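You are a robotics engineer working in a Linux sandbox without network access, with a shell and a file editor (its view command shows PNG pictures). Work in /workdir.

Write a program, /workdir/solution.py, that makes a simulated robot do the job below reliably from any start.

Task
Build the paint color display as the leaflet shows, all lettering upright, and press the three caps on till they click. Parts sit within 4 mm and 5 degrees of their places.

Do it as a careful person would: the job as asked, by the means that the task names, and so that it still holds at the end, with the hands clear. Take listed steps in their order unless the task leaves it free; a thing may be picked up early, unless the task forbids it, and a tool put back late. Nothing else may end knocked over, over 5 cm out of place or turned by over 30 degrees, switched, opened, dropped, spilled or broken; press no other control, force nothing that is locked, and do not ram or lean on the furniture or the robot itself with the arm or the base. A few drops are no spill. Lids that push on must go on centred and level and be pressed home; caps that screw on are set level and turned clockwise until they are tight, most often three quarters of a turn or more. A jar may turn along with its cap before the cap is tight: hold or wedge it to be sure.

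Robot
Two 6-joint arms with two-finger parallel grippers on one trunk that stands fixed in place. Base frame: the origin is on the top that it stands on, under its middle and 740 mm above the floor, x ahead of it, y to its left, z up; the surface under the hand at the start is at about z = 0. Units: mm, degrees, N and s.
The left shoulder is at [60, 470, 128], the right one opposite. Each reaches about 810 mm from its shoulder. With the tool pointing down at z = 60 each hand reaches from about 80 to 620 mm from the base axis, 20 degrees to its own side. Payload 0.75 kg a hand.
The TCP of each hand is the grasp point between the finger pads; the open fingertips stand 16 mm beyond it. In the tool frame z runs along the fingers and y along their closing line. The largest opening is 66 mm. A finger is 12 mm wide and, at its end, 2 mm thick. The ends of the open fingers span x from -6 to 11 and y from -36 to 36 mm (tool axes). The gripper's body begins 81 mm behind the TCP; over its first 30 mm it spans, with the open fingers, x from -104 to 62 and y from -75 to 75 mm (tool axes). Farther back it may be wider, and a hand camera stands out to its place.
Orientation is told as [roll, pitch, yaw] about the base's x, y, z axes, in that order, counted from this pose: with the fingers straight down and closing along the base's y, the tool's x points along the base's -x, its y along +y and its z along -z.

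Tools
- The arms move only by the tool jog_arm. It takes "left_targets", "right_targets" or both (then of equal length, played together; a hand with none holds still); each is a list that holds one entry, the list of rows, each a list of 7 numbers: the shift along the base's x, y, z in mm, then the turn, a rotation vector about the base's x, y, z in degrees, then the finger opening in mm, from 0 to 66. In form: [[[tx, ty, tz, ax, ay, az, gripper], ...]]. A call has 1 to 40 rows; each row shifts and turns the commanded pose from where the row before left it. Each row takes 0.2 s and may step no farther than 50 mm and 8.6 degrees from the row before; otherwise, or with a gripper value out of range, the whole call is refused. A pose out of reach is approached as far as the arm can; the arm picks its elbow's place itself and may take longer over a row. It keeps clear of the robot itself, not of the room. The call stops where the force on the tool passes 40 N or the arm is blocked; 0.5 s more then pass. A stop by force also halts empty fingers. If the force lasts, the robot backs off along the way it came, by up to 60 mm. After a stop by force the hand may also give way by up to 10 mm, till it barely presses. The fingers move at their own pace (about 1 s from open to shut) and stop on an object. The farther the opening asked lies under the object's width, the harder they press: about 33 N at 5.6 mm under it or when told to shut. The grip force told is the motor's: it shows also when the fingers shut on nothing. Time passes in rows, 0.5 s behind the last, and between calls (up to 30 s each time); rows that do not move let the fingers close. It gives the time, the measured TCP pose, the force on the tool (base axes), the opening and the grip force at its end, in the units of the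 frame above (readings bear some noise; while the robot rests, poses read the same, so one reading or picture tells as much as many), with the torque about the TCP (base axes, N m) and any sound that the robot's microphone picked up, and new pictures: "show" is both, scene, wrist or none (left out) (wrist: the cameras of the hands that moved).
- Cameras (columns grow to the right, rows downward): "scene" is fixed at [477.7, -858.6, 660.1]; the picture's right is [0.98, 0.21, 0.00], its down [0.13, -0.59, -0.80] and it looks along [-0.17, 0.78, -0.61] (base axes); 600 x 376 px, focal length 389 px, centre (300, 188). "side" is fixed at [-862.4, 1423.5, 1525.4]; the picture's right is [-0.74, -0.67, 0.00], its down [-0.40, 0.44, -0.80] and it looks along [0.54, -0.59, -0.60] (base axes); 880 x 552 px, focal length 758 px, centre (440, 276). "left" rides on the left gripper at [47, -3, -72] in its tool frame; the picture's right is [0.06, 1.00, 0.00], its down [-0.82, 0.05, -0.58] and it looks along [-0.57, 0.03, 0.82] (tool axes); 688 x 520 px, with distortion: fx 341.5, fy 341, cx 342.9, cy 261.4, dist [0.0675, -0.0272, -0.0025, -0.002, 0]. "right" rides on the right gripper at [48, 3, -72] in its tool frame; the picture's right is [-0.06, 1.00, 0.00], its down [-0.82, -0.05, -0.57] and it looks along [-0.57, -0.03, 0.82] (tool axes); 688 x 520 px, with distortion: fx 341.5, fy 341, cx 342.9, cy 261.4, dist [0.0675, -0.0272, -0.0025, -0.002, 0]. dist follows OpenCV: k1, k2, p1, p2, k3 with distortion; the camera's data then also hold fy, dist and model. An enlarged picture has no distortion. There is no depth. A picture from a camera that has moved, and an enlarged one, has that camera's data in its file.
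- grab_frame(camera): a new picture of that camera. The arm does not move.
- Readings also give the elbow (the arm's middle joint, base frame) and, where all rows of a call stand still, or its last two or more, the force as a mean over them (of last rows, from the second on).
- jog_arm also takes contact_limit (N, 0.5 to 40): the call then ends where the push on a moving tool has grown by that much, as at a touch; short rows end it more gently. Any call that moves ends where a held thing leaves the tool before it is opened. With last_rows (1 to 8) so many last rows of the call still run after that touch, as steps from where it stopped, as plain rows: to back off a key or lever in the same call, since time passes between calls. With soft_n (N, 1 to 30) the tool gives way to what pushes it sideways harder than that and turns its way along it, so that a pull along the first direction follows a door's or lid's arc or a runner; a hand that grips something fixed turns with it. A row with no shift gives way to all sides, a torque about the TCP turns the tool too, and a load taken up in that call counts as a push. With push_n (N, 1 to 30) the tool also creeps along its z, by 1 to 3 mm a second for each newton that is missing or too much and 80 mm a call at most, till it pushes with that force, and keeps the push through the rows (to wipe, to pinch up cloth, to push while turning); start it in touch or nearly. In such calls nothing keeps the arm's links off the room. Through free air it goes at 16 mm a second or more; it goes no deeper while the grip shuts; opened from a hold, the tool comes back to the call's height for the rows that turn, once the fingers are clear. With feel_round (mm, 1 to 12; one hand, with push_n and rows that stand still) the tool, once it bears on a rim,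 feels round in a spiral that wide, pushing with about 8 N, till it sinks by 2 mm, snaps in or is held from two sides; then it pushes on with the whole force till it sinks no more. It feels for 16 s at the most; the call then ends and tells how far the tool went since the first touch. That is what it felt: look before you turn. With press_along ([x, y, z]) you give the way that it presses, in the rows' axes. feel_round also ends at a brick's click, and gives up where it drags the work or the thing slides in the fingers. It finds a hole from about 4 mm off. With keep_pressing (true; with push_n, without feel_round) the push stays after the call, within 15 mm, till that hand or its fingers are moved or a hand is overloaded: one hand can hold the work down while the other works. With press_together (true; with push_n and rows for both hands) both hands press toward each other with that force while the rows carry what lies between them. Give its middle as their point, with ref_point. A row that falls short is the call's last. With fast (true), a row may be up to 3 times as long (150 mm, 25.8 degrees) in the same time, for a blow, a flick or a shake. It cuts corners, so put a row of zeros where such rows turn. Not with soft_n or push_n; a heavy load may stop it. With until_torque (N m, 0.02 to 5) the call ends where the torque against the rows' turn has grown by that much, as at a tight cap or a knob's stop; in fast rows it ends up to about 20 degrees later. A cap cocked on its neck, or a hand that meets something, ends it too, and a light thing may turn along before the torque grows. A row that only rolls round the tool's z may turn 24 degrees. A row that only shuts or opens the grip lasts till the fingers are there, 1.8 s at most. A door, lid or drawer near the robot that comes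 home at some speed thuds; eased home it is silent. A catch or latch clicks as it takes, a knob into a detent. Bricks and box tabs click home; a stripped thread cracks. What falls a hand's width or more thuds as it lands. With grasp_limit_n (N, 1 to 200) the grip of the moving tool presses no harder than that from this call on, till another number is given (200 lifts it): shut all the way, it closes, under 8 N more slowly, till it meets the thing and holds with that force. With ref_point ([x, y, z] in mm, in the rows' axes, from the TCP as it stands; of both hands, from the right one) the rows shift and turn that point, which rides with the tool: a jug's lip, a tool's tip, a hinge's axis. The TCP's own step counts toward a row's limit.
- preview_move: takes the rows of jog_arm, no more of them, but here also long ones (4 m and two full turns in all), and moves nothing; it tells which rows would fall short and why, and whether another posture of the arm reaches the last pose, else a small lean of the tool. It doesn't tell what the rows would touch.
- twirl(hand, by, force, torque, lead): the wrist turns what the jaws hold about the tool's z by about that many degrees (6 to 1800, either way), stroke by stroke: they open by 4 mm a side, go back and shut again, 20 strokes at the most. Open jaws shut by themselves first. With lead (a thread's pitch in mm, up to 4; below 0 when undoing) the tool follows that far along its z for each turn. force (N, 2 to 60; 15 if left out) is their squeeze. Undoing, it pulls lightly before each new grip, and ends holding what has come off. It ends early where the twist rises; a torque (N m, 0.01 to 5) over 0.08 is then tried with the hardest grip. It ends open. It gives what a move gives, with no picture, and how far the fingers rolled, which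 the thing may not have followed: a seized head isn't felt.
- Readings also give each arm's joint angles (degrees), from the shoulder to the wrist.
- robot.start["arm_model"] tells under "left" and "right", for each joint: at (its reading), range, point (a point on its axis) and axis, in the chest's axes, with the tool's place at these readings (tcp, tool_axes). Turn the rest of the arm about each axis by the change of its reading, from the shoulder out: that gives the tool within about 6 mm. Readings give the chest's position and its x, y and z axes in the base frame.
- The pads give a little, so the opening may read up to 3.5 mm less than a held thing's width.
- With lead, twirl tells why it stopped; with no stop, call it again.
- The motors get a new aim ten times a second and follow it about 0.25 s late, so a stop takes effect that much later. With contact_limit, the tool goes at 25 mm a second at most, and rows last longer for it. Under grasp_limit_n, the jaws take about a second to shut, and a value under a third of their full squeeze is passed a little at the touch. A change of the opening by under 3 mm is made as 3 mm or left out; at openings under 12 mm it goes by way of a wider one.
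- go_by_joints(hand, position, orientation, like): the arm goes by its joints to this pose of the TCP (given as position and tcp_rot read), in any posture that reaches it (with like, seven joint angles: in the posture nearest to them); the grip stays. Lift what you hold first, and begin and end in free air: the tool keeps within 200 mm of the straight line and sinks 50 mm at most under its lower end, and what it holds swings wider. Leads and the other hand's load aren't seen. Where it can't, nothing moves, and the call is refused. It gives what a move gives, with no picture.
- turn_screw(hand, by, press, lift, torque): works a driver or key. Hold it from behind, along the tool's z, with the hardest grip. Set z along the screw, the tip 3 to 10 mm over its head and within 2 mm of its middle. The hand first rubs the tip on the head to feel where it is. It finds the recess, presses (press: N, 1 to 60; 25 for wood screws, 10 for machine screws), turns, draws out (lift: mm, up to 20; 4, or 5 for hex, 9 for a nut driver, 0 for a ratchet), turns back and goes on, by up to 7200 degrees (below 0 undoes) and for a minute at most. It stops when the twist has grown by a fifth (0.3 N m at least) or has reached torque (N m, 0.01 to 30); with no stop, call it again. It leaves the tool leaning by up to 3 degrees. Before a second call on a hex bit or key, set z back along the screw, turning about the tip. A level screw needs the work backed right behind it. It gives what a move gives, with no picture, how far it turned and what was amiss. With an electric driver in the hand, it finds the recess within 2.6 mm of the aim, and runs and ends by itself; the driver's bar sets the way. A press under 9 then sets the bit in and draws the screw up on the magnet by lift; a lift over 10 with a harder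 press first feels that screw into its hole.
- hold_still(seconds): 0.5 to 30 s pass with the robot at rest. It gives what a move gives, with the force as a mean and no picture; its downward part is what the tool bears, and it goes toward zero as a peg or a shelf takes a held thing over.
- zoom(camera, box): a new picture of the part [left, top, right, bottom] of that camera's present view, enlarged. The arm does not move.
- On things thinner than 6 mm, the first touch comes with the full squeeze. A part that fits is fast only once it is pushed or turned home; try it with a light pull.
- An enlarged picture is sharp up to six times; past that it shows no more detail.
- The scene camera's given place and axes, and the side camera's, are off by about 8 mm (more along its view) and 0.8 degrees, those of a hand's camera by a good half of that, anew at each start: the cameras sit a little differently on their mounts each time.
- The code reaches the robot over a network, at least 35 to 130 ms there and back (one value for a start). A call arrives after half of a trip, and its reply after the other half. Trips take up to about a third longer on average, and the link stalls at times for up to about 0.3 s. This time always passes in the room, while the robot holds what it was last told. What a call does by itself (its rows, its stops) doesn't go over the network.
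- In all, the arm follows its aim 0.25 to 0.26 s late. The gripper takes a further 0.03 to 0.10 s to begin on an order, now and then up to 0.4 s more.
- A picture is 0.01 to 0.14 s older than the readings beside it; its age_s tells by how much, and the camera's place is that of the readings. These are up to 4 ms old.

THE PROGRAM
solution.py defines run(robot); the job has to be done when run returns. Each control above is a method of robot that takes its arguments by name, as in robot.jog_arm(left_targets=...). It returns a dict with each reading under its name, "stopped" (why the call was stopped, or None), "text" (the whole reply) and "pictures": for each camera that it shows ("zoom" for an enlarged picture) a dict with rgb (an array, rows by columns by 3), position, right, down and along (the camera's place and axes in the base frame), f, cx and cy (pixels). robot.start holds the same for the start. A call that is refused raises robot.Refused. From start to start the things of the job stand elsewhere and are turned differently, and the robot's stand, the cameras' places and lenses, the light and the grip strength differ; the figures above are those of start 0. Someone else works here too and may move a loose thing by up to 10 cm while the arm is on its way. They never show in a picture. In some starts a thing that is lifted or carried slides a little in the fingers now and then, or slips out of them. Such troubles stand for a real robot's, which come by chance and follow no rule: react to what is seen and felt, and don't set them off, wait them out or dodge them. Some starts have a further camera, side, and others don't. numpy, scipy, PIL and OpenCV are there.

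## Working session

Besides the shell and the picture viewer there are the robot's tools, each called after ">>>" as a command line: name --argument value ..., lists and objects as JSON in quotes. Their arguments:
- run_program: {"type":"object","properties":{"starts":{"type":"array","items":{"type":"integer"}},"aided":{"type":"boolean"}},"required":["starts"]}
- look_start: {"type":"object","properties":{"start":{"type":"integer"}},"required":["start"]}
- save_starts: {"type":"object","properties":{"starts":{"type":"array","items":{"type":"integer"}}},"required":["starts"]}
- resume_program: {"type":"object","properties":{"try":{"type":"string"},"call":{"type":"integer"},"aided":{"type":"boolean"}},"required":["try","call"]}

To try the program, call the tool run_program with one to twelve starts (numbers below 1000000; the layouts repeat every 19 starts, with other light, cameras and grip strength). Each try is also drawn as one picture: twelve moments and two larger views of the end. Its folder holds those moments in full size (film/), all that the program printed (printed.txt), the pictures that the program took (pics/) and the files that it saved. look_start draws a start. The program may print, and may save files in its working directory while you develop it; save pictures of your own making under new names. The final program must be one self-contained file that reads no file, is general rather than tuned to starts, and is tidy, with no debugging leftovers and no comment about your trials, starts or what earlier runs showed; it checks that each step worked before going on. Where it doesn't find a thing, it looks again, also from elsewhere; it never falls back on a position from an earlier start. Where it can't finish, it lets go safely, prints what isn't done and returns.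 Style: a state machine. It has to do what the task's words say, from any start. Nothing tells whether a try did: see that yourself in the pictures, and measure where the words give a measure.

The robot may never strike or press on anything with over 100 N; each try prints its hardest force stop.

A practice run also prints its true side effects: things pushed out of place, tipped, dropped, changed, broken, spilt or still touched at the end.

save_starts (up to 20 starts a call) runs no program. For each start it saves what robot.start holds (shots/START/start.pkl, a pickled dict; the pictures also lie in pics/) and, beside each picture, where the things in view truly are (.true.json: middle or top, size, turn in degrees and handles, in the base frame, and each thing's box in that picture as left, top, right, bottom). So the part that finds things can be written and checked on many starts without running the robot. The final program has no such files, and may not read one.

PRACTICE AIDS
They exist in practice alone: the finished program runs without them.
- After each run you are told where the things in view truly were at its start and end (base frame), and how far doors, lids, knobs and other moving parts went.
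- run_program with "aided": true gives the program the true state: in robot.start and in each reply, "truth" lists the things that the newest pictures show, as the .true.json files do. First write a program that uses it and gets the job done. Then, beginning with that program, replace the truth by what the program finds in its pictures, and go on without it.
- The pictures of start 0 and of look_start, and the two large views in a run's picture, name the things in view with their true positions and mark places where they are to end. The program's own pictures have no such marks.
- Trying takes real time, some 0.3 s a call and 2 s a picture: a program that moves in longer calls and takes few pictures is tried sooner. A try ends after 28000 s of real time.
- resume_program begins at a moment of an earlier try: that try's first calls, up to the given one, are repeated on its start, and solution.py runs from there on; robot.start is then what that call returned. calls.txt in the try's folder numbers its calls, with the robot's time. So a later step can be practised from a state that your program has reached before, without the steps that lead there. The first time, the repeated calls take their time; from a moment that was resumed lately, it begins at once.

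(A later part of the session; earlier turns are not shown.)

```bash
cd /workdir; cat src/00_head* src/10_geometry* src/20_kinematics* src/30_shapes*
```

```text
"""Builds the paint color display with two arms.

The readings of the arms are some millimetres and degrees off, so one Kalman filter holds the
errors of arms and cameras together with the poses of all things.  It is fed by fitting the
edges of the things' known shapes to pictures.  A state machine (class Job) takes the leaflet's
steps in their order: find the part, plan a grip, pick, hand over if need be, align under the
other hand's camera, insert, and check.  Lengths are in mm, angles in radians.
"""
import collections
import functools
import heapq
import itertools

import cv2
import numpy as np

HANDS = ("left", "right")
OTHER = {"left": "right", "right": "left"}
SIDE = {"left": 1, "right": -1}
X, Y, Z = np.eye(3)
DEG = np.pi / 180
OPEN = 66.0


class Setback(Exception):
    """A step did not work out; the state machine decides how to go on."""
# ---------------------------------------------------------------------------- geometry

def rot(vector):
    return cv2.Rodrigues(np.asarray(vector, float))[0]


def unrot(R):
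    """The rotation vector of R."""
    axis = np.array([R[2, 1] - R[1, 2], R[0, 2] - R[2, 0], R[1, 0] - R[0, 1]]) / 2
    sine, cosine = np.linalg.norm(axis), (np.trace(R) - 1) / 2
    if sine > 1e-6:
        return axis * np.arctan2(sine, cosine) / sine
    return axis if cosine > 0 else cv2.Rodrigues(R)[0].ravel()


def unit(v):
    return v / (np.linalg.norm(v, axis=-1, keepdims=True) + 1e-12)


def pose(R=None, p=(0, 0, 0)):
    T = np.eye(4)
    if R is not None:
        T[:3, :3] = R
    T[:3, 3] = p
    return T


def shift(p):
    return pose(None, p)


def turn(vector):
    return pose(rot(vector))


def inv(T):
    return pose(T[:3, :3].T, -T[:3, :3].T @ T[:3, 3])


def apply(T, points):
    return np.asarray(points) @ T[:3, :3].T + T[:3, 3]


def twist(x):
    """The pose of a shift x[:3] and a rotation vector x[3:]."""
    return pose(rot(x[3:]), x[:3])


def untwist(T):
    return np.r_[T[:3, 3], unrot(T[:3, :3])]


def adjoint(T):
    """Carries a small twist from the frame T to the frame that T is given in."""
    A = np.zeros((6, 6))
    A[:3, :3] = A[3:, 3:] = T[:3, :3]
    A[:3, 3:] = np.cross(T[:3, 3], T[:3, :3].T).T
    return A


def apart(A, B):
    """Distance and angle between two poses."""
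    x = untwist(inv(A) @ B)
    return np.linalg.norm(x[:3]), np.linalg.norm(x[3:])


def heading(T):
    return np.arctan2(T[1, 0], T[0, 0])


def spread(mm, degrees):
    """A pose's covariance from the deviations along and about its axes."""
    return np.diag(np.r_[np.ones(3) * mm, np.ones(3) * degrees * DEG] ** 2)


class Boxes:
    """Oriented boxes that stand for solids in the tests for clearance and for free sight."""

    def __init__(self, centre, axes, half):
        self.centre, self.axes, self.half = centre, axes, half

    @staticmethod
    def of(*spans):
        """Boxes along the axes, each given as (x0, x1, y0, y1, z0, z1)."""
        s = np.array(spans, float).reshape(-1, 3, 2)
        return Boxes(s.mean(2), np.tile(np.eye(3), (len(s), 1, 1)), abs(s[..., 1] - s[..., 0]) / 2)

    @staticmethod
    def join(groups):
        groups = list(groups) or [Boxes.of()]
        return Boxes(*(np.concatenate([getattr(g, field) for g in groups])
                       for field in ("centre", "axes", "half")))

    def at(self, T):
        return Boxes(apply(T, self.centre), T[:3, :3] @ self.axes, self.half)

    def grown(self, margin):
        return Boxes(self.centre, self.axes, np.maximum(self.half + margin, 0.05))

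    def reach(self):
        return (abs(self.axes) * self.half[:, None]).sum(2)

    def gap(self, other, most=30.0):
        """The least separation from the other boxes, up to `most`; negative where they overlap."""
        between = other.centre[None] - self.centre[:, None]
        i, j = np.nonzero((abs(between) < self.reach()[:, None] + other.reach()[None] + most).all(2))
        if not len(i):
            return most
        a, b = self.half[i], other.half[j]
        back = self.axes[i].transpose(0, 2, 1)
        R, t = back @ other.axes[j], (back @ between[i, j][..., None])[..., 0]
        A = abs(R)
        own = abs(t) - a - (A * b[:, None]).sum(2)
        theirs = abs((R * t[..., None]).sum(1)) - b - (A * a[..., None]).sum(1)
        u, v = [1, 2, 0], [2, 0, 1]
        crossed = (abs(t[:, v, None] * R[:, u] - t[:, u, None] * R[:, v])
                   - a[:, u, None] * A[:, v] - a[:, v, None] * A[:, u]
                   - b[:, None, u] * A[:, :, v] - b[:, None, v] * A[:, :, u])
        sine = np.sqrt(np.maximum(1 - R * R, 1e-9))
        crossed = np.where(sine > 0.02, crossed / sine, -np.inf).max((1, 2))
        return min(most, np.maximum(np.maximum(own.max(1), theirs.max(1)), crossed).min())

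    def hide(self, eye, points, slack=1.0):
        """Which points lie more than `slack` behind the surface of a box, seen from the eye."""
        low, high = np.minimum(points.min(0), eye), np.maximum(points.max(0), eye)
        near = (abs(self.centre - (low + high) / 2) < self.reach() + (high - low) / 2).all(1)
        axes, half = self.axes[near], self.half[near, None]
        origin = ((eye - self.centre[near])[:, None] @ axes)
        rays = points - eye
        step = unit(rays)[None] @ axes
        step = np.where(abs(step) < 1e-9, 1e-9, step)
        first, second = (-half - origin) / step, (half - origin) / step
        enter, leave = np.minimum(first, second).max(2), np.maximum(first, second).min(2)
        return ((enter < leave) & (enter > 0) & (enter < np.linalg.norm(rays, axis=1) - slack)).any(0)
# ---------------------------------------------------------------------------- the arms' build
# Joints: yaw, shoulder, elbow, forearm roll, wrist pitch, tool roll.

SHOULDER = {hand: np.array([60.0, 470.0 * SIDE[hand], 128.1]) for hand in HANDS}
UPPER_ARM, BEND, FOREARM, HAND = 305.9, 11.216 * DEG, 299.83, 199.8
JOINT_LOW = np.array([-120, -85, 22, -165, 14, -170]) * DEG
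JOINT_HIGH = np.array([120, 66, 165, 165, 120, 170]) * DEG
DOWN = np.diag([-1.0, 1.0, -1.0])

PALM = Boxes.of((-19, 24, -75, 75, -106, -81), (24, 32, -75, 75, -106, -98), (24, 63, -9, 9, -96, -72),
                (-104, 24, -26, 26, -150, -106), (-45, -19, -24, 24, -106, -90), (-35, 35, -38, 38, -215, -140))
FINGER = ((-3, 9, 0, 4, 8, 16), (-6, 12, 0, 7, 0, 8), (-9, 14, 0, 10, -10, 0), (-12, 17, 0.5, 13, -20, -10),
          (-20, 25, 1, 22, -40, -20), (-26, 30, 2, 27, -58, -40), (-21, 26, 2, 27.5, -81, -58))
UPPER_BOX = Boxes.of((-30, 30, -45, 45, 90, UPPER_ARM + 30))
FORE_BOX = Boxes.of((-30, 30, -42, 42, -30, FOREARM + 10))
MAST = Boxes.of((-50, 50, -50, 50, 0, 250), (-120, 30, -50, 50, 250, 700))
ARM_FEET = Boxes.join(Boxes.of((-98, 98, -40, 40, 0, 15), (-62, 62, -26, 26, 15, 95)).at(
    pose(rot(Z * k * 45 * DEG), SHOULDER[hand] * [1, 1, 0])) for hand in HANDS for k in range(4))

ROOM = Boxes.of((-200, 900, -1200, 1200, -50, 0), (725, 900, -1200, 1200, 0, 900),
                (-100, 725, 670, 1200, 0, 120), (-100, 725, -1200, -690, 0, 120))


def links(hand, q):
    """The poses of upper arm, forearm and tool, and each joint's axis with a point on it."""
    base = rot(Z * q[0])
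    upper = pose(base @ rot(Y * (q[1] + BEND)), SHOULDER[hand])
    fore = pose(base @ rot(Y * (q[1] + q[2])), apply(upper, Z * UPPER_ARM))
    wrist = apply(fore, Z * FOREARM)
    rolled = fore[:3, :3] @ rot(Z * q[3])
    R = rolled @ rot(Y * q[4]) @ rot(Z * q[5])
    axes = np.array([Z, base[:, 1], base[:, 1], fore[:3, 2], rolled[:, 1], R[:, 2]])
    points = np.array([SHOULDER[hand], SHOULDER[hand], fore[:3, 3], wrist, wrist, wrist])
    return upper, fore, pose(R, wrist + HAND * R[:, 2]), axes, points


def forward(hand, q):
    return links(hand, q)[2]


def inverse(hand, T):
    """The joint angles for a pose of the tool, with the elbow up; None beyond the arm's length."""
    wrist = T[:3, 3] - HAND * T[:3, 2] - SHOULDER[hand]
    cosine = (wrist @ wrist - UPPER_ARM ** 2 - FOREARM ** 2) / (2 * UPPER_ARM * FOREARM)
    if abs(cosine) > 1:
        return None
    fold = np.arccos(cosine)
    yaw = np.arctan2(wrist[1], wrist[0])
    lean = (np.arctan2(np.hypot(*wrist[:2]), wrist[2])
            - np.arctan2(FOREARM * np.sin(fold), UPPER_ARM + FOREARM * cosine))
    M = (rot(Z * yaw) @ rot(Y * (lean + fold))).T @ T[:3, :3]
    return np.array([yaw, lean - BEND, fold + BEND, np.arctan2(M[1, 2], M[0, 2]),
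                     np.arccos(np.clip(M[2, 2], -1, 1)), np.arctan2(M[2, 1], -M[2, 0])])


def joint_room(q):
    """How far the joints are from the ends of the ranges in use; negative beyond them."""
    return -1.0 if q is None else min((q - JOINT_LOW).min(), (JOINT_HIGH - q).min())


def strain(q):
    """How awkward a posture is, with the elbow counting most; infinite beyond the ranges in use."""
    if joint_room(q) < 0:
        return np.inf
    lack = np.maximum(1 - np.minimum(q - JOINT_LOW, JOINT_HIGH - q) / ([15, 10, 38, 15, 15, 15] * np.array(DEG)), 0)
    return lack ** 2 @ [1, 1, 3, 1, 1, 1]


@functools.lru_cache(256)
def finger_boxes(opening):
    g = opening / 2
    return Boxes.of(*[(x0, x1, s * (g + y0), s * (g + y1), z0, z1)
                      for s in (1, -1) for x0, x1, y0, y1, z0, z1 in FINGER])


@functools.lru_cache(256)
def gripper_boxes(opening):
    return Boxes.join([finger_boxes(opening), PALM])


def read_tool(reading, hand):
    roll, pitch, yaw = np.radians(reading[hand + "_tcp_rot"])
    return pose(rot(Z * yaw) @ rot(Y * pitch) @ rot(X * roll) @ DOWN, reading[hand + "_position"])


def read_joints(reading, hand):
    """The joint angles that agree best with their rounded readings and with the tool's."""
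    q = np.radians(reading[hand + "_joint angles"])[[0, 1, 3, 4, 5, 6]]
    q[[0, 3, 5]] *= -SIDE[hand]
    _, _, tool, axes, points = links(hand, q)
    T, scale = read_tool(reading, hand), 0.6 * DEG
    J = np.c_[np.cross(axes, tool[:3, 3] - points) * scale, axes].T
    miss = np.r_[(T[:3, 3] - tool[:3, 3]) * scale, unrot(T[:3, :3] @ tool[:3, :3].T)]
    return q + np.linalg.solve(J.T @ J + np.eye(6), J.T @ miss)


def read_camera(picture):
    U, _, V = np.linalg.svd(np.array([picture["right"], picture["down"], picture["along"]]).T)
    return pose(U @ V, picture["position"])
# ---------------------------------------------------------------------------- shapes of the things

class Shape:
    """A thing's boxes, its straight edges, and the point clouds of its round pieces."""

    def __init__(self, size):
        self.size = np.array(size, float)
        self.spans, self.slanted, self.edges, self.rounds = [], [], [], []
        self.mark = None

    def boxes(self):
        return Boxes.join([Boxes.of(*self.spans), *self.slanted])

    def skin(self):
        """Points spread over the surface, with normals as long as the area that each stands for."""
        rng, boxes, count = np.random.default_rng(0), self.mark or self.boxes, 240
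        areas = 4 * boxes.half.prod(1)[:, None] / boxes.half
        k, face = np.divmod(rng.choice(areas.size, count, p=areas.ravel() / areas.sum()), 3)
        normals = np.eye(3)[face] * (1 if self.mark else rng.choice([-1, 1], (count, 1)))
        points = np.where(normals, normals, rng.uniform(-1, 1, (count, 3))) * np.maximum(boxes.half[k] - 0.5, 0)
        points, normals = ((boxes.axes[k] @ v[..., None])[..., 0] for v in (points, normals))
        if not self.edges:
            normals = unit(points)
            points = normals * (self.size / 2 - 1)
        return boxes.centre[k] + points, normals * 2 * areas.sum() / count

    def solid(self, *span):
        self.spans.append(span)
        return self

    def edge(self, start, end, normal, other_normal, bevel=0.0, doubt=0.1):
        self.edges.append(np.r_[start, end, normal, other_normal, bevel, doubt])
        return self

    def block(self, *span, bevel=0.0, foot_bevel=0.0, foot_doubt=0.5):
        """A box with its twelve edges; shadows make the ones at its foot less certain."""
        ends = np.reshape(span, (3, 2)).astype(float)
        for along, i, j in itertools.product(range(3), (0, 1), (0, 1)):
            a, b = (along + 1) % 3, (along + 2) % 3
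            start, end = ends[:, 0].copy(), ends[:, 1].copy()
            start[a] = end[a] = ends[a, i]
            start[b] = end[b] = ends[b, j]
            self.edge(start, end, np.eye(3)[a] * (2 * i - 1), np.eye(3)[b] * (2 * j - 1),
                      *((max(bevel, foot_bevel), foot_doubt) if end[2] == ends[2, 0] else (bevel, 0.1)))
        return self.solid(*span)

    def rim(self, corners, normal=Z, doubt=0.5):
        for start, end in zip(corners, np.roll(corners, -1, 0)):
            self.edge(start, end, normal, normal, 0.0, doubt)
        return self

    def slot(self, x, y, z, length, width):
        return self.rim(np.array([(x + a * length / 2, y + b * width / 2, z)
                                  for a, b in ((-1, -1), (1, -1), (1, 1), (-1, 1))]))

    def lathe(self, profile):
        """A convex piece turned about z from (radius, z) pairs."""
        angles = np.arange(32) * np.pi / 16
        self.rounds.append(np.array([(r * np.cos(a), r * np.sin(a), z) for r, z in profile for a in angles]))
        return self

    def outline(self, eye, pitch):
        """Points, about `pitch` apart, on the edges that face the eye.

        Each row holds the point, the edge's direction, the way out of the silhouette (zero on
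        an inner edge), the edge's number and its doubt in mm.
        """
        rows = []
        for number, edge in enumerate(self.edges):
            start, end, n1, n2 = edge[:12].reshape(4, 3)
            sight = unit(eye - (start + end) / 2)
            facing = (n1 @ sight > 0.03, n2 @ sight > 0.03)
            if not any(facing):
                continue
            along, out, inset = unit(end - start), np.zeros(3), (n1 + n2) / 2
            if not all(facing):
                out = unit(np.cross(along, sight))
                out *= np.sign(out @ inset)
                inset = n2 if out @ n1 > out @ n2 else n1
            count = int(np.clip(np.linalg.norm(end - start) / pitch, 1, 40))
            points = start + np.outer((np.arange(count) + 1) / (count + 1), end - start) - inset * edge[12]
            rows.append(np.c_[points, np.tile(np.r_[along, out, number, edge[13]], (count, 1))])
        for number, cloud in enumerate(self.rounds):
            sight = unit(cloud.mean(0) - eye)
            across = np.linalg.svd(sight[None])[2][1:]
            flat = (cloud - eye) @ across.T / ((cloud - eye) @ sight)[:, None] * 1000
            hull = cloud[cv2.convexHull(flat.astype(np.float32), returnPoints=False).ravel()]
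            hull = np.vstack([hull, hull[:1]])
            way = np.r_[0, np.cumsum(np.linalg.norm(np.diff(hull @ across.T, axis=0), axis=1))]
            count = int(np.clip(2 * way[-1] / pitch, 16, 48))
            stations = (np.arange(count)[:, None] + [0.2, 0.5, 0.8]) * way[-1] / count
            before, points, after = np.array([np.interp(stations, way, c) for c in hull.T]).transpose(2, 1, 0)
            along = unit((after - before) @ across.T @ across)
            out = np.cross(along, sight)
            out *= np.sign(((points - cloud.mean(0)) * out).sum(1))[:, None]
            numbers = len(self.edges) + 4 * number + np.arange(count) * 4 // count
            rows.append(np.c_[points, along, out, numbers, np.full(count, 0.15)])
        return np.vstack(rows) if rows else np.zeros((0, 11))


# Origins lie in the middle of each thing, with x along its length and z up.
POST_PITCH, POST_ROW, SLOT_ROW, SLOT_DEPTH, PLINTH_TOP = 100.0, 14.0, -32.0, 10.0, 17.0
TENON, POST_BODY, PIN = 23.0, 130.0, 23.0
POST_FOOT = TENON - 88.0
POST_TOP = POST_FOOT + POST_BODY
HOLDER_PITCH, HOLDER_ROW, HOLDER_TOP = 66.0, 24.0, 14.4
TRAY_SLOTS = [(108.0 * i, 42.0 * j) for i in (-0.5, 0.5) for j in (-1.5, -0.5, 0.5, 1.5)]
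TRAY_FLOOR = 6.0
SHEET, PLAN_HEIGHT = turn(X * 60 * DEG), 43.5


def plank_shape(length, thickness, height):
    return Shape((length, thickness, height)).block(
        -length / 2, length / 2, -thickness / 2, thickness / 2, -height / 2, height / 2, bevel=0.8, foot_doubt=0.3)


def plinth_shape():
    shape = Shape((270, 100, 34)).block(-135, 135, -50, 50, -17, 17, foot_doubt=1.0)
    for k in (-1, 0, 1):
        shape.slot(k * POST_PITCH, POST_ROW, 16.2, 18.6, 12.6)
    return shape.slot(0, SLOT_ROW, 16.2, 122, 9.6)


def holder_shape():
    shape = Shape((190, 100, 2 * HOLDER_TOP)).block(-95, 95, -50, 50, -HOLDER_TOP, HOLDER_TOP, foot_doubt=1.0)
    return shape.slot(0, -28, HOLDER_TOP - 0.8, 122, 9.6)


def tray_shape():
    shape = Shape((220, 164, 16)).block(-110, 110, -82, 82, -8, 8, foot_doubt=1.0)
    for x, y in TRAY_SLOTS:
        shape.slot(x, y, 7.2, 90.4, 11.2)
    return shape


def post_shape():
    shape = Shape((24, 22, 176))
    shape.block(-12, 12, -11, -5.7, POST_FOOT, POST_TOP, foot_doubt=0.3)
    shape.block(-12, 12, 5.7, 11, POST_FOOT, POST_TOP, foot_doubt=0.3)
    shape.solid(-5.5, 5.5, -5.7, 5.7, POST_FOOT, POST_TOP)
    shape.block(-9, 9, -6, 6, -88, POST_FOOT, foot_bevel=1.8)
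    shape.solid(-3.5, 3.5, -3.5, 3.5, POST_TOP, 88)
    return shape.lathe([(4, POST_TOP), (4, 82), (3, 86), (1.5, 88)])


def rail_shape():
    return Shape((240, 28, 12)).block(-120, 120, -14, 14, -6, 6, foot_doubt=0.3)


def cap_shape():
    dome = [(11.5 * np.cos(a), 11.5 * np.sin(a)) for a in np.arange(0, 90, 10) * DEG]
    return Shape((23, 23, 23)).solid(-10, 10, -10, 10, -11.5, 11.5).lathe(
        [(7.5, -11.5), (10, -7), (11.2, -3)] + dome)


def leaflet_shape():
    """The sheet on its easel, from the middle of its dark plan view, by which it is found."""
    shape = Shape((138, 25, 44))
    for x0, x1, y0, y1 in ((-336, 84, -44.7, 257.3), (-69, 69, -25.2, 25.2)):
        corners = apply(SHEET, [(x0, y0, 0), (x1, y0, 0), (x1, y1, 0), (x0, y1, 0)])
        shape.rim(corners, SHEET[:3, 2], doubt=1.0)
    shape.solid(-336, 84, -18, 168, -PLAN_HEIGHT, 4 - PLAN_HEIGHT)
    for z in np.arange(0, 201, 40):
        shape.solid(-326, 74, z * 0.577 + 6, 163, z - 40, z)
    shape.slanted.append(Boxes.of((-336, 84, -44.7, 257.3, -4, -0.5)).at(SHEET))
    shape.mark = Boxes.of((-69, 69, -25.2, 25.2, -0.1, 0.1)).at(SHEET)
    return shape


def fingers_shape():
    """The edges of the open fingers that stand out in their own hand's picture."""
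    shape = Shape((12, 66, 60))
    for mirror, (start, end, out) in itertools.product(np.array([(1, 1, 1), (1, -1, 1)]), (
            ((-3.77, 33.34, 14), (-19.9, 37.92, -30), -X), ((-2, 33.44, 16.56), (6.5, 33.44, 16.56), Z - Y),
            ((7.71, 34.33, 14), (13.32, 47.6, -15), X))):
        shape.edge(start * mirror, end * mirror, -Z, Z + 0.3 * out * mirror)
    return shape


SHAPES = {"plinth": plinth_shape(), "holder": holder_shape(), "tray": tray_shape(), "leaflet": leaflet_shape(),
          "post": post_shape(), "rail": rail_shape(), "cap": cap_shape(), "fingers": fingers_shape(),
          "slat": plank_shape(88, 10, 32), "sign": plank_shape(120, 8, 32)}
```

```bash
cd /workdir; cat src/40_belief* src/50_vision*
```

```text
# ---------------------------------------------------------------------------- belief

class Frame:
    """A pose relative to a parent frame, with its six places in the filter's state."""

    def __init__(self, name, parent, local, index, kind=None):
        self.name, self.parent, self.local, self.index, self.kind = name, parent, local, index, kind
        self.shape = SHAPES.get(kind)
        self.known = False


class Belief:
    """A Kalman filter over the errors of arms and cameras and the poses of the things.

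    A parent is None (the table), a hand's name (its tool) or another frame.  Each joint is off
    by a fixed offset, a sag under its load, and a drift that fades as the arm moves on.
    """

    OFFSET = np.array([1.2, 1.2, 1.2, 3.5, 3.0, 3.0]) * DEG
    SAG = np.array([0.0, 0.3, 0.3, 0.4, 0.4, 0.0]) * DEG
    DRIFT = np.array([0.08, 0.08, 0.1, 0.2, 0.2, 0.2]) * DEG

    def __init__(self, start):
        self.P, self.surveyed = np.zeros((0, 0)), False
        self.things, self.base, self.camera, self.mount, self.fingers = [], {}, {}, {}, {}
        self.error, self.error_index, self.joints, self.opening = {}, {}, {}, {}
        for hand in HANDS:
            tool = read_tool(start, hand)
            self.joints[hand], self.opening[hand] = read_joints(start, hand), start[hand + "_gripper_width"]
            self.error[hand] = np.zeros((3, 6))
            self.error_index[hand] = self._extend(np.diag(np.r_[self.OFFSET, self.SAG, self.DRIFT] ** 2))
            self.base[hand] = self._frame(hand, None, shift(SHOULDER[hand]), spread(1.5, 0.15))
            self.mount[hand] = inv(tool) @ read_camera(start["pictures"][hand])
            self.camera[hand] = self._frame(hand, hand, self.mount[hand], spread([3.5, 3.5, 7], 0.4))
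            self.fingers[hand] = self._frame(hand, hand, np.eye(4), spread(0.3, 0.15), "fingers")
        for name, picture in start["pictures"].items():
            if name in ("scene", "side"):
                self.camera[name] = self._frame(name, None, read_camera(picture), spread([8, 8, 16], 0.8))

    def _extend(self, covariance):
        index = slice(len(self.P), len(self.P) + len(covariance))
        self.P = np.pad(self.P, (0, len(covariance)))
        self.P[index, index] = covariance
        return index

    def _frame(self, name, parent, local, covariance, kind=None):
        return Frame(name, parent, local, self._extend(covariance), kind)

    def add(self, name, kind):
        self.things.append(self._frame(name, None, np.eye(4), spread(1.0, 1.0), kind))
        return self.things[-1]

    def take_joints(self, hand, q):
        """Takes new joint readings; the drift of each joint fades with the way gone."""
        way = abs(q - self.joints[hand])
        keep = np.exp(-(way + 0.3 * way.max()) / 0.6 - 0.002)
        index = np.arange(len(self.P))[self.error_index[hand]][12:]
        self.error[hand][2] *= keep
        self.P[index] *= keep[:, None]
        self.P[:, index] *= keep
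        self.P[index, index] += (1 - keep ** 2) * self.DRIFT ** 2
        self.joints[hand] = q

    @staticmethod
    def _loads(hand, q):
        _, _, tool, axes, points = links(hand, q)
        levers = np.cross(apply(tool, Z * -100) - points, -Z)
        return (levers * axes).sum(1) / [1, 400, 300, 100, 100, 1]

    def joint_error(self, hand, q):
        offset, sag, drift = self.error[hand]
        return offset + sag * self._loads(hand, q) + drift

    def true_links(self, hand, q=None):
        """As links(), with the errors known so far."""
        q = self.joints[hand] if q is None else q
        B = self.base[hand].local @ shift(-SHOULDER[hand])
        upper, fore, tool, axes, points = links(hand, q + self.joint_error(hand, q))
        return B @ upper, B @ fore, B @ tool, axes @ B[:3, :3].T, apply(B, points)

    def tool(self, hand, q=None):
        return self.true_links(hand, q)[2]

    def joints_for(self, hand, T):
        """The joint readings at which the tool truly has the pose T, or None."""
        q = inverse(hand, shift(SHOULDER[hand]) @ inv(self.base[hand].local) @ T)
        return None if q is None else q - self.joint_error(hand, q - self.error[hand][0])

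    def where(self, frame):
        if frame is None:
            return np.eye(4)
        return self.tool(frame) if frame in HANDS else self.where(frame.parent) @ frame.local

    def _jacobian(self, frame):
        """How the state moves a frame, as a twist in the table's axes."""
        if frame is None:
            return np.zeros((6, len(self.P)))
        if frame in HANDS:
            axes, points = self.true_links(frame)[3:]
            columns = np.c_[np.cross(points, axes), axes].T
            J = self._jacobian(self.base[frame])
            J[:, self.error_index[frame]] = np.c_[columns, columns * self._loads(frame, self.joints[frame]), columns]
            return J
        J = self._jacobian(frame.parent)
        J[:, frame.index] = adjoint(self.where(frame))
        return J

    def relative(self, frame, origin):
        """A frame's pose seen from another, and how the state moves it along its own axes."""
        T = self.where(frame)
        return inv(self.where(origin)) @ T, adjoint(inv(T)) @ (self._jacobian(frame) - self._jacobian(origin))

    def doubt(self, frame, origin):
        J = self.relative(frame, origin)[1]
        return J @ self.P @ J.T

    def put(self, thing, parent, local, covariance):
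        """Forgets what was known of a thing and gives it a new pose."""
        self.P[thing.index] = self.P[:, thing.index] = 0
        self.P[thing.index, thing.index] = covariance
        thing.parent, thing.local, thing.known = parent, local, True

    def attach(self, thing, parent):
        """Lets a thing move with another parent from now on."""
        local, J = self.relative(thing, parent)
        self.P[thing.index] = J @ self.P
        self.P[:, thing.index] = self.P @ J.T
        thing.parent, thing.local = parent, local

    def loosen(self, thing, covariance):
        self.P[thing.index, thing.index] += covariance

    def correct(self, frame, origin, seen, information):
        """Takes in a fit: `seen` is the best relative pose given the prior and a picture."""
        for _ in range(3):
            T, J = self.relative(frame, origin)
            PJ = self.P @ J.T
            self._step(PJ @ np.linalg.solve(J @ PJ, untwist(inv(T) @ seen)))
        self.P -= PJ @ np.linalg.solve(information @ J @ PJ + np.eye(6), information) @ PJ.T
        self.P = (self.P + self.P.T) / 2

    def constrain(self, frame, origin, T, covariance):
        """Takes in that a relative pose is T, to within a covariance."""
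        expected, prior = self.relative(frame, origin)[0], self.doubt(frame, origin)
        x = prior @ np.linalg.solve(prior + covariance, untwist(inv(expected) @ T))
        self.correct(frame, origin, expected @ twist(x), np.linalg.inv(covariance))

    def _step(self, dx):
        for hand in HANDS:
            self.error[hand] += dx[self.error_index[hand]].reshape(3, 6)
        for frame in [*self.base.values(), *self.camera.values(), *self.fingers.values(), *self.things]:
            frame.local = frame.local @ twist(dx[frame.index])

    def arm_boxes(self, hand, q=None, opening=None):
        upper, fore, tool = self.true_links(hand, q)[:3]
        gripper = gripper_boxes(self.opening[hand] if opening is None else opening)
        return Boxes.join([UPPER_BOX.at(upper), FORE_BOX.at(fore), gripper.at(tool)])

    def thing_boxes(self, without=()):
        return Boxes.join(thing.shape.boxes.at(self.where(thing))
                          for thing in self.things if thing.known and thing not in without)

    def screens(self, camera, thing):
        """All that may hide a thing from a camera."""
        if thing.kind == "fingers":
            return Boxes.of()
        arms = [finger_boxes(self.opening[hand]).at(self.tool(hand)) if hand == camera
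                else self.arm_boxes(hand) for hand in HANDS]
        return Boxes.join([self.thing_boxes([thing]), MAST, ARM_FEET, *arms])
# ---------------------------------------------------------------------------- fitting edges

class View:
    """A picture, freed of distortion."""

    def __init__(self, camera, picture):
        self.camera, self.f = camera, picture["f"]
        self.centre = np.array([picture["cx"], picture["cy"]])
        self.rgb = np.ascontiguousarray(picture["rgb"])
        self.size = np.array(self.rgb.shape[1::-1])
        self.valid = np.ones(self.rgb.shape[:2], np.uint8)
        if picture.get("dist") is not None:
            K = np.array([[self.f, 0, self.centre[0]], [0, self.f, self.centre[1]], [0, 0, 1]])
            lens = K.copy()
            lens[1, 1] = picture.get("fy", self.f)
            dist = np.asarray(picture["dist"], float)
            self.rgb, self.valid = (cv2.undistort(image, lens, dist, None, K) for image in (self.rgb, self.valid))
        self.valid = cv2.erode(self.valid, np.ones((7, 7)), borderValue=0) > 0
        self.tones = cv2.GaussianBlur(np.sqrt(self.rgb.astype(np.float32) + 8), (0, 0), 0.7)
        red, green, blue = cv2.split(np.log(cv2.GaussianBlur(self.rgb.astype(np.float32), (0, 0), 1.0) + 4))
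        self.tints = cv2.merge([red - green, blue - green, (red + green + blue) / 3])

    def pixels(self, points):
        """Where points, given in the camera's frame, lie in the picture."""
        return points[..., :2] / np.maximum(points[..., 2:], 1.0) * self.f + self.centre

    def rays(self, pixels):
        flat = (np.asarray(pixels, float) - self.centre) / self.f
        return np.concatenate([flat, np.ones(flat.shape[:-1] + (1,))], -1)

    def read(self, image, pixels):
        """The image's values at the nearest pixels."""
        u, v = np.moveaxis(np.clip(pixels + 0.5, 0, self.size - 1).astype(int), -1, 0)
        return image[v, u]

    def steps(self, pixels, normals, reach, count):
        """The strongest steps of colour along each normal: their offsets and strengths."""
        across, along = np.arange(-reach - 2, reach + 3), np.arange(-2, 3) * 1.2
        grid = (pixels[:, None, None] + across[:, None, None] * normals[:, None, None]
                + along[:, None] * (normals[:, None, None, ::-1] * [1, -1]))
        grid = grid.reshape(len(pixels), -1, 2).astype(np.float32)
        profile = cv2.remap(self.tones, grid, None, cv2.INTER_LINEAR, borderMode=cv2.BORDER_REPLICATE)
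        profile = profile.reshape(len(pixels), len(across), len(along), 3).mean(2)
        slope = np.linalg.norm(profile[:, 2:] - profile[:, :-2], axis=2)
        before, here, after = slope[:, :-2], slope[:, 1:-1], slope[:, 2:]
        peaks = np.where((here >= before) & (here > after), here, 0)
        exact = np.clip((before - after) / np.minimum(2 * (before - 2 * here + after), -1e-6), -0.5, 0.5)
        best = np.argsort(-peaks, 1)[:, :count]
        return best - reach + np.take_along_axis(exact, best, 1), np.take_along_axis(peaks, best, 1)


class Fit:
    """Fits a thing's edges to a view.  Poses are those of the thing in the camera's frame."""

    def __init__(self, scan, thing, slack=0.0):
        belief, view, self.slack = scan.belief, scan.view, slack
        self.belief, self.view, self.thing, self.mask = belief, view, thing, scan.mask(thing)
        self.camera = belief.camera[view.camera]
        self.expected = belief.relative(thing, self.camera)[0]
        self.prior = belief.doubt(thing, self.camera) + slack
        self.screens = belief.screens(view.camera, thing).at(inv(belief.where(self.camera))).grown(0.5)
        self.pose, self.information, self.support, self.count = self.expected, None, 0.0, 0
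        self.filled = self.shown = 1.0

    def _sample(self):
        """Lays points on the visible edges, with their normals in the picture and the Jacobian."""
        view, T, shape = self.view, self.pose, self.thing.shape
        scale = view.f / max(np.linalg.norm(T[:3, 3]), 80.0)
        eye = inv(T)[:3, 3]
        rows = shape.outline(eye, max(5 / scale, 2.0))
        points = apply(T, rows[:, :3])
        pixels = view.pixels(points)
        keep = (points[:, 2] > 25) & view.read(view.valid, pixels)
        if keep.any():
            keep[keep] = ~(self.screens.hide(np.zeros(3), points[keep], 2.5)
                           | shape.boxes.grown(-0.9).hide(eye, rows[keep, :3]) & bool(shape.edges))
        tangents = view.pixels(points + 0.1 * rows[:, 3:6] @ T[:3, :3].T) - pixels
        keep &= np.linalg.norm(tangents, axis=1) > 0.025 * scale
        rows, points, self.pixels = rows[keep], points[keep], pixels[keep]
        self.normals = unit(tangents[keep])[:, ::-1] * [1, -1]
        slope = np.c_[self.normals, -(self.normals * points[:, :2]).sum(1) / points[:, 2]]
        slope = (slope * view.f / points[:, 2:]) @ T[:3, :3]
        self.J = np.c_[slope, np.cross(rows[:, :3], slope)]
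        self.outward = np.sign((slope * rows[:, 6:9]).sum(1))
        self.edge = rows[:, 9].astype(int)
        self.bias = np.hypot(0.25, rows[:, 10] * view.f / points[:, 2])
        self.count = len(rows)
        return self.count >= 10

    def _likeness(self, offsets):
        """How well the colours on both sides of each step suit the edge, from 0 to 1."""
        sides = offsets[..., None] + [-4, -2, 2, 4]
        own = self.view.read(self.mask, self.pixels[:, None, None] + sides[..., None] * self.normals[:, None, None])
        before, after, outward = own[..., :2].mean(2), own[..., 2:].mean(2), self.outward[:, None]
        return np.where(outward, np.maximum(outward * (before - after), 0), np.minimum(before, after))

    def _search(self, covariance, starts, rng):
        """Moves the pose to where most edge points meet a step, trying from many starts."""
        extent = np.sqrt(((self.J @ covariance) * self.J).sum(1))
        reach = int(np.clip(3 * np.percentile(extent, 92) + 3, 4, 90))
        offsets, strength = self.view.steps(self.pixels, self.normals, reach, 3 if reach < 12 else 6)
        clear = np.clip((strength - 0.12) / 0.5, 0, 1) ** 0.7 * (0.8 + 0.2 * np.minimum(strength / 3, 1))
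        worth = clear * (0.35 + 0.65 * self._likeness(offsets))
        x = rng.multivariate_normal(np.zeros(6), covariance, starts, method="cholesky") * 1.2
        x[0] = 0
        stiffness, pull = np.linalg.inv(self.prior), untwist(inv(self.pose) @ self.expected)
        share = np.bincount(self.edge)[self.edge]
        outer = (self.J[:, :, None] * self.J[:, None]).reshape(-1, 36)
        for width in np.geomspace(max(reach / 6, 1.2), 0.7, 7):
            miss = offsets[None] - (x @ self.J.T)[..., None]
            match = worth / (1 + miss ** 2 / (width ** 2 + 2 * self.bias[:, None] ** 2)) ** 2
            choice = match.argmax(2)[..., None]
            match, miss = (np.take_along_axis(a, choice, 2)[..., 0] for a in (match, miss))
            weight = match / (0.3 * width ** 2 + 0.5 * share * self.bias ** 2)
            information = (weight @ outer).reshape(-1, 6, 6)
            force = (weight * miss) @ self.J + (pull - x) @ stiffness
            x += np.linalg.solve(information + stiffness, force[..., None])[..., 0]
        score = (match / np.sqrt(share)).sum(1) - 0.25 * (((x - pull) @ stiffness) * (x - pull)).sum(1)
        best = score.argmax()
        self.pose, self.information = self.pose @ twist(x[best]), information[best]
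        self.miss = miss[best]
        self.match = (clear / (1 + (offsets - (self.J @ x[best])[:, None]) ** 2
                               / (0.8 + 2 * self.bias[:, None] ** 2)) ** 2).max(1)
        self.support = self.match.mean()

    def vagueness(self):
        """By how many pixels the thing's edges may be off; None if they are out of sight."""
        return np.median(np.sqrt(((self.J @ self.prior) * self.J).sum(1))) if self._sample() else None

    def run(self, start=None):
        """Searches round the expected pose, or near a given one; returns the edges' support."""
        rng, covariance = np.random.default_rng(0), self.prior
        if start is not None:
            sight = np.r_[unit(inv(start)[:3, 3]), 0, 0, 0]
            near = spread(1.5 + 0.04 * self.thing.shape.size, 3.0) + np.outer(sight, sight) * 15 ** 2
            gain = near @ np.linalg.inv(near + self.prior)
            self.pose, covariance = start @ twist(gain @ untwist(inv(start) @ self.expected)), near - gain @ near
        for starts, narrowing in ((120, 1.0), (30, 0.1), (10, 0.01), (1, 1e-4)):
            if not self._sample():
                self.support = 0.0
                break
            self._search((covariance + covariance.T) * narrowing / 2 + spread(1e-3, 1e-3), starts, rng)
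        return self.support

    @property
    def surprise(self):
        """How far the fit lies from the expected pose, in standard deviations."""
        x = untwist(inv(self.expected) @ self.pose)
        return np.sqrt(x @ np.linalg.solve(self.prior, x))

    @property
    def merit(self):
        return self.support * self.filled ** 2 * np.sqrt(self.count) - 0.1 * self.surprise ** 2

    def accept(self):
        self.belief.loosen(self.thing, self.slack)
        self.belief.correct(self.thing, self.camera, self.pose, self.information)
```

```bash
cd /workdir; cat src/55_finding* src/57_eyes*
```

```text
# ---------------------------------------------------------------------------- finding things by colour

# Log ratios red/green and blue/green and log brightness, against the table's: means, deviations.
COLOURS = {"table": (0.0, 0.0, -0.1, 0.022, 0.025, 0.25), "red": (0.72, 0.06, -0.7, 0.17, 0.05, 0.35),
           "black": (-0.07, 0.16, -1.1, 0.05, 0.08, 0.35), "orange": (0.5, -0.58, -0.45, 0.07, 0.11, 0.35),
           "blue": (-0.43, 0.4, -0.45, 0.12, 0.08, 0.35), "yellow": (0.1, -0.78, -0.3, 0.05, 0.16, 0.35),
           "green": (-0.38, -0.28, -0.5, 0.1, 0.07, 0.35), "white": (-0.07, 0.11, 0.2, 0.025, 0.03, 0.3),
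           "pink": (0.28, 0.21, -0.05, 0.06, 0.045, 0.35), "cream": (-0.01, -0.095, 0.05, 0.022, 0.033, 0.33),
           "pale": (0.09, -0.135, -0.05, 0.025, 0.03, 0.27), "dark": (0.19, -0.1, -0.75, 0.08, 0.12, 0.33)}
PAINT = {"leaflet": ["dark"], "tray": ["pale", "cream"], "holder": ["pale", "cream"], "plinth": ["dark"],
         "post": ["dark"], "rail": ["dark"], "sign": ["cream"], "cap": ["white"], "fingers": ["black"]}

# The ways in which each kind can rest on the table, and how closely it then keeps to them.
FLAT = turn(X * 90 * DEG)
RESTS = {"leaflet": [shift(Z * PLAN_HEIGHT)], "tray": [shift(Z * 8)], "holder": [shift(Z * HOLDER_TOP)],
         "plinth": [shift(Z * 17)], "rail": [shift(Z * 6)], "cap": [shift(Z * 11.5)],
         "post": [shift(Z * 88), shift(Z * 11) @ FLAT, shift(Z * 12) @ turn(Y * 90 * DEG)],
         "slat": [shift(Z * 18), shift(Z * 5) @ FLAT], "sign": [shift(Z * 20), shift(Z * 6) @ FLAT]}
LEVEL, PROPPED = spread([60, 60, 0.3], [0.1, 0.1, 30]), spread([60, 60, 7], [3, 3, 30])
RESTING = {"slat": PROPPED, "sign": PROPPED, "post": PROPPED, "cap": spread([60, 60, 0.5], 0.1)}
SOLITARY = ("slat", "sign", "cap")
ZONE = np.array([[-20, -640], [700, 640]])


def in_own_axes(covariance, T):
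    """A covariance along the axes that T is given in, turned to T's own axes."""
    A = adjoint(pose(T[:3, :3].T))
    return A @ covariance @ A.T


def table_tint(belief, view):
    """The most common tint where a view should show the table; None if it shows too little."""
    grid = np.c_[np.random.default_rng(0).uniform([0, -600], [520, 600], (6000, 2)), np.zeros(6000)]
    points = apply(inv(belief.where(belief.camera[view.camera])), grid)
    pixels = view.pixels(points)
    seen = view.read(view.tints, pixels[(points[:, 2] > 30) & view.read(view.valid, pixels)])
    if len(seen) < 300:
        return None
    seen = seen[seen[:, 2] > np.percentile(seen[:, 2], 75) - 0.4]
    tint = np.median(seen, 0)
    for width in (0.06, 0.04, 0.03):
        near = np.linalg.norm(seen[:, :2] - tint[:2], axis=1) < width
        tint = np.median(seen[near], 0) if near.any() else tint
    return tint


class Scan:
    """A view's pixels, sorted by colour."""

    def __init__(self, belief, view, table):
        self.belief, self.view = belief, view
        tints = view.tints - table.astype(np.float32)
        costs = [((tints - model[:3]) / model[3:]) ** 2 @ np.ones(3, np.float32) + 2 * np.log(model[3:]).sum()
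                 for model in np.array(list(COLOURS.values()), np.float32)]
        self.labels = np.argmin(costs, 0)
        self.blind = self._mask(["black"]) | ~view.valid

    @property
    def eye(self):
        return self.belief.where(self.belief.camera[self.view.camera])

    def _mask(self, colours):
        return np.isin(list(COLOURS), colours)[self.labels] & self.view.valid

    def mask(self, thing):
        return self._mask(PAINT.get(thing.kind, [thing.name]))

    def _cover(self, shape, poses, votes):
        """For each pose, the votes of the pixels that the shape covers, and their number."""
        points, normals = shape.skin
        poses = inv(self.eye) @ poses
        R = poses[:, :3, :3].transpose(0, 2, 1)
        points = points @ R + poses[:, None, :3, 3]
        depth = np.maximum(points[..., 2], 30)
        area = np.maximum(-((normals @ R) * points).sum(2), 0) * self.view.f ** 2 / depth ** 3
        return (area * self.view.read(votes, self.view.pixels(points))).sum(1), area.sum(1)

    def fill(self, thing, T):
        """The share of a thing's visible surface that has its colour, and the visible share."""
        points, normals = thing.shape.skin
        points = apply(T, points)
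        area = np.maximum((unit(self.eye[:3, 3] - points) * (normals @ T[:3, :3].T)).sum(1), 0)
        pixels = self.view.pixels(apply(inv(self.eye), points))
        coloured = self.view.read(self.mask(thing), pixels)
        shown = (coloured | ~self.view.read(self.blind, pixels)) & ~self.belief.screens(
            self.view.camera, thing).hide(self.eye[:3, 3], points, 3.0)
        return area @ (coloured & shown) / (area @ shown + 1e-9), area @ shown / area.sum()

    def candidates(self, thing):
        """Where the thing would match a patch of its colour: overlap, pose as seen and as at rest."""
        rng, eye, found = np.random.default_rng(0), self.eye[:3, 3], []
        screens = self.belief.screens(self.view.camera, thing).grown(3)
        mask = cv2.morphologyEx(self.mask(thing).astype(np.uint8), cv2.MORPH_OPEN, np.ones((2, 2)))
        votes = np.where(mask, 1.0, 0.85 * self.blind - 1.0)
        _, patches, stats, _ = cv2.connectedComponentsWithStats(mask)
        for patch in np.flatnonzero(stats[:, 4] > 25)[1:]:
            rays = self.view.rays(rng.choice(np.argwhere(patches == patch), 60)[:, ::-1]) @ self.eye[:3, :3].T
            for rest in RESTS[thing.kind]:
                depth = (rest[2, 3] - eye[2]) / np.minimum(rays[:, 2], -0.05)
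                places = eye + rays * depth[:, None]
                places = places[((places[:, :2] > ZONE[0]) & (places[:, :2] < ZONE[1])).all(1)]
                extent = np.sort(thing.shape.size) * self.view.f / np.median(depth)
                if len(places) and stats[patch, 4] > 0.25 * extent[0] * extent[2]:
                    places = places[~screens.hide(eye, places, 8.0)]
                    if len(places) >= 6:
                        total, area, *poses = self._climb(thing, rest, places, votes, rng)
                        if total > 0.45 * max(area, stats[patch, 4] * (thing.kind in SOLITARY)):
                            found.append((total / max(area, stats[patch, 4]), *poses))
        return sorted(found, key=lambda entry: -entry[0])[:5]

    def _climb(self, thing, rest, places, votes, rng):
        """Searches place, heading and range for the most votes; gives votes, area and poses."""
        trials = np.array([(x, y, yaw, 0) for x, y, _ in places[:25]
                           for yaw in (np.arange(12) + rng.uniform()) * 30 * DEG])
        for width in np.geomspace(0.12, 0.01, 7):
            cosine, sine = np.cos(trials[:, 2]), np.sin(trials[:, 2])
            poses = np.tile(np.eye(4), (len(trials), 1, 1))
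            poses[:, :2, :2] = np.array([[cosine, -sine], [sine, cosine]]).transpose(2, 0, 1)
            poses[:, :2, 3] = trials[:, :2]
            poses = poses @ rest
            poses[:, :3, 3] += unit(self.eye[:3, 3] - poses[:, :3, 3]) * 25 * np.tanh(trials[:, 3:])
            total, area = self._cover(thing.shape, poses, votes)
            best = np.argsort(-total)[:6]
            steps = rng.normal(0, width, (120, 4)) * [*[thing.shape.size.max()] * 2, 2.0, 6.0]
            trials = np.vstack([trials[best], trials[best].repeat(20, 0) + steps * rng.integers(0, 2, (120, 4))])
        T = poses[best[0]]
        sight = T[:3, 3] - self.eye[:3, 3]
        return total[best[0]], area[best[0]], T, shift(sight * (rest[2, 3] - T[2, 3]) / sight[2]) @ T
# ---------------------------------------------------------------------------- keeping track of the things

class Eyes:
    """Takes pictures and feeds what they show to the belief."""

    def __init__(self, robot, belief):
        self.robot, self.belief = robot, belief
        self.frames = {camera: View(camera, robot.start["pictures"][camera]) for camera in belief.camera}
        self.tables = {camera: [] for camera in belief.camera}
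        for view in self.frames.values():
            self._note_table(view)

    def _note_table(self, view):
        tint = table_tint(self.belief, view)
        if tint is not None:
            self.tables[view.camera].append(tint)

    def _scan(self, view):
        tints = self.tables[view.camera] or sum(self.tables.values(), [])
        return Scan(self.belief, view, np.median(tints, 0))

    def wide(self, camera, calibrating=False):
        view = View(camera, self.robot.grab_frame(camera=camera)["pictures"][camera])
        if calibrating:
            self._note_table(view)
        scan = self._scan(view)
        if camera in HANDS and self.belief.opening[camera] > OPEN - 0.5:
            self.track(scan, self.belief.fingers[camera])
        return scan

    def close(self, camera, points, margin):
        """An enlarged view of some points with `margin` mm round them; None if they are out of view."""
        frame = self.frames[camera]
        points = apply(inv(self.belief.where(self.belief.camera[camera])), points)
        pixels = frame.pixels(points)
        if points[:, 2].min() < 30 or not frame.read(frame.valid, pixels).any():
            return None
        pixels = np.clip(pixels, 0, frame.size)
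        extent = np.ptp(pixels, axis=0) + 2 * margin * frame.f / points[:, 2].min()
        size = frame.size * np.clip((extent / frame.size).max(), 1 / 6, 1)
        corner = np.clip((pixels.min(0) + pixels.max(0) - size) / 2, 0, frame.size - size)
        box = [int(value) for value in (*corner, *(corner + size))]
        return self._scan(View(camera, self.robot.zoom(camera=camera, box=box)["pictures"]["zoom"]))

    @staticmethod
    def _started(scan, thing, seen, slack=0.0):
        """A fit that starts from a pose which the colours suggest, and has to agree with them."""
        fit = Fit(scan, thing, slack)
        fit.run(inv(scan.eye) @ seen)
        fit.filled, fit.shown = scan.fill(thing, scan.eye @ fit.pose)
        if fit.filled < 0.72 or fit.shown < 0.5 or fit.surprise > 5:
            fit.support = 0.0
        return fit

    def _from_colours(self, scan, thing, slack=0.0):
        return [self._started(scan, thing, seen @ turn(Z * flip), slack)
                for _, seen, _ in scan.candidates(thing) for flip in (0, np.pi)]

    def track(self, scan, thing, slack=None):
        """Refines the pose of a known thing; says whether it was seen, or None if out of sight.

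        With slack, a poor fit gives way to a clearly better one that far off.
        """
        fit = Fit(scan, thing)
        vagueness = fit.vagueness()
        if vagueness is None:
            return None
        fit.run()
        if vagueness > 8 and thing.kind != "fingers" and thing.parent is None:
            fit = max(self._from_colours(scan, thing) + [self._started(scan, thing, scan.eye @ fit.pose)],
                      key=lambda fit: fit.merit)
        if fit.surprise > 5:
            fit.support = 0.0
        if slack is not None and fit.support < 0.75:
            loose = Fit(scan, thing, slack)
            loose.run()
            rivals = [self._started(scan, thing, scan.eye @ loose.pose, slack)]
            rivals += self._from_colours(scan, thing, slack) if thing.parent is None else []
            rival = max(rivals, key=lambda fit: fit.merit)
            if rival.support > max(fit.support + 0.13, 0.58) and (
                    rival.filled > scan.fill(thing, scan.eye @ fit.pose)[0] - 0.02):
                fit = rival
        if fit.support < (0.72 if thing.kind == "fingers" else 0.48):
            return False
        fit.accept()
        return True

    def review(self, scan, thing):
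        """Tracks a thing that may have been shoved on the table or have slid in the fingers."""
        if thing.parent in HANDS:
            return self.track(scan, thing, in_own_axes(spread([6, 0.3, 6], [0.5, 10, 0.5]), thing.local))
        if thing.parent is None:
            shoved = spread([45, 45, 0.3], [0.1, 0.1, 25]) + RESTING.get(thing.kind, LEVEL) * np.diag([0, 0, 1, 1, 1, 0])
            return self.track(scan, thing, in_own_axes(shoved, thing.local))
        return self.track(scan, thing)

    def settle(self, thing):
        """Takes in that a small part with nothing else under it rests flat on the table."""
        T = thing.local
        axis = abs(T[2, :3]).argmax()
        rested = pose(rot(np.cross(T[:3, axis] * np.sign(T[2, axis]), Z)) @ T[:3, :3],
                      [*T[:2, 3], thing.shape.size[axis] / 2])
        if thing.shape.boxes.at(rested).gap(self.belief.thing_boxes([thing])) > 1 and apart(T, rested)[1] < 9 * DEG:
            self.belief.constrain(thing, None, rested, in_own_axes(LEVEL, rested))

    def _best_find(self, scan, thing, near=None):
        """The best fit of a thing anywhere in a view or near a point, and its pose at rest."""
        best = (0.0, None, None)
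        for (overlap, seen, rested), flip in itertools.product(scan.candidates(thing), (0, np.pi)):
            if (flip and thing.kind not in ("plinth", "holder")) or (
                    near is not None and np.linalg.norm(rested[:3, 3] - near[0]) > near[1]):
                continue
            self._rest(thing, rested @ turn(Z * flip))
            fit = self._started(scan, thing, seen @ turn(Z * flip))
            small = thing.kind in SOLITARY
            if fit.support > (0.42 if small else 0.6) and fit.shown > (0.75 if small else 0.6):
                best = max(best, (fit.support + overlap, fit, thing.local), key=lambda entry: entry[0])
        thing.known = False
        return best[1:]

    def _rest(self, thing, T):
        self.belief.put(thing, None, T, in_own_axes(RESTING.get(thing.kind, LEVEL), T))

    def discover(self, scan, thing, near=None):
        """Searches a wide view for a thing; a small one has to stand an enlarged look as well."""
        fit, rested = self._best_find(scan, thing, near)
        if fit and thing.kind in SOLITARY:
            closer = self.close(scan.view.camera, apply(scan.eye @ fit.pose, thing.shape.skin[0]), 25)
            fit, rested = self._best_find(closer, thing, (rested[:3, 3], 40)) if closer else (None, None)
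        if fit:
            self._rest(thing, rested)
            fit.accept()
        return bool(fit)

    def study(self, camera, calibrating=False):
        """Tracks the known things in a wide view and searches it for the others."""
        scan, things = self.wide(camera, calibrating), self.belief.things
        waiting = [thing for thing in things if thing.known and thing.parent not in HANDS]
        waiting = [thing for thing in waiting if (self.review if thing.kind == "rail" else self.track)(scan, thing) is False]
        unseen = [thing for thing in waiting if self.review(scan, thing) is False]
        for thing in things:
            if not thing.known and thing.kind != "post":
                if self.discover(scan, thing) and thing.kind == "holder":
                    self._stock(thing)
        return scan, unseen

    def _stock(self, holder):
        """Expects the posts in their holder."""
        posts = [thing for thing in self.belief.things if thing.kind == "post"]
        for k, post in enumerate(posts):
            self.belief.put(post, holder, shift([(k - 1) * HOLDER_PITCH, HOLDER_ROW, 93 - HOLDER_TOP]),
                            spread([0.7, 0.7, 0.3], [0.5, 0.5, 1.0]))
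```

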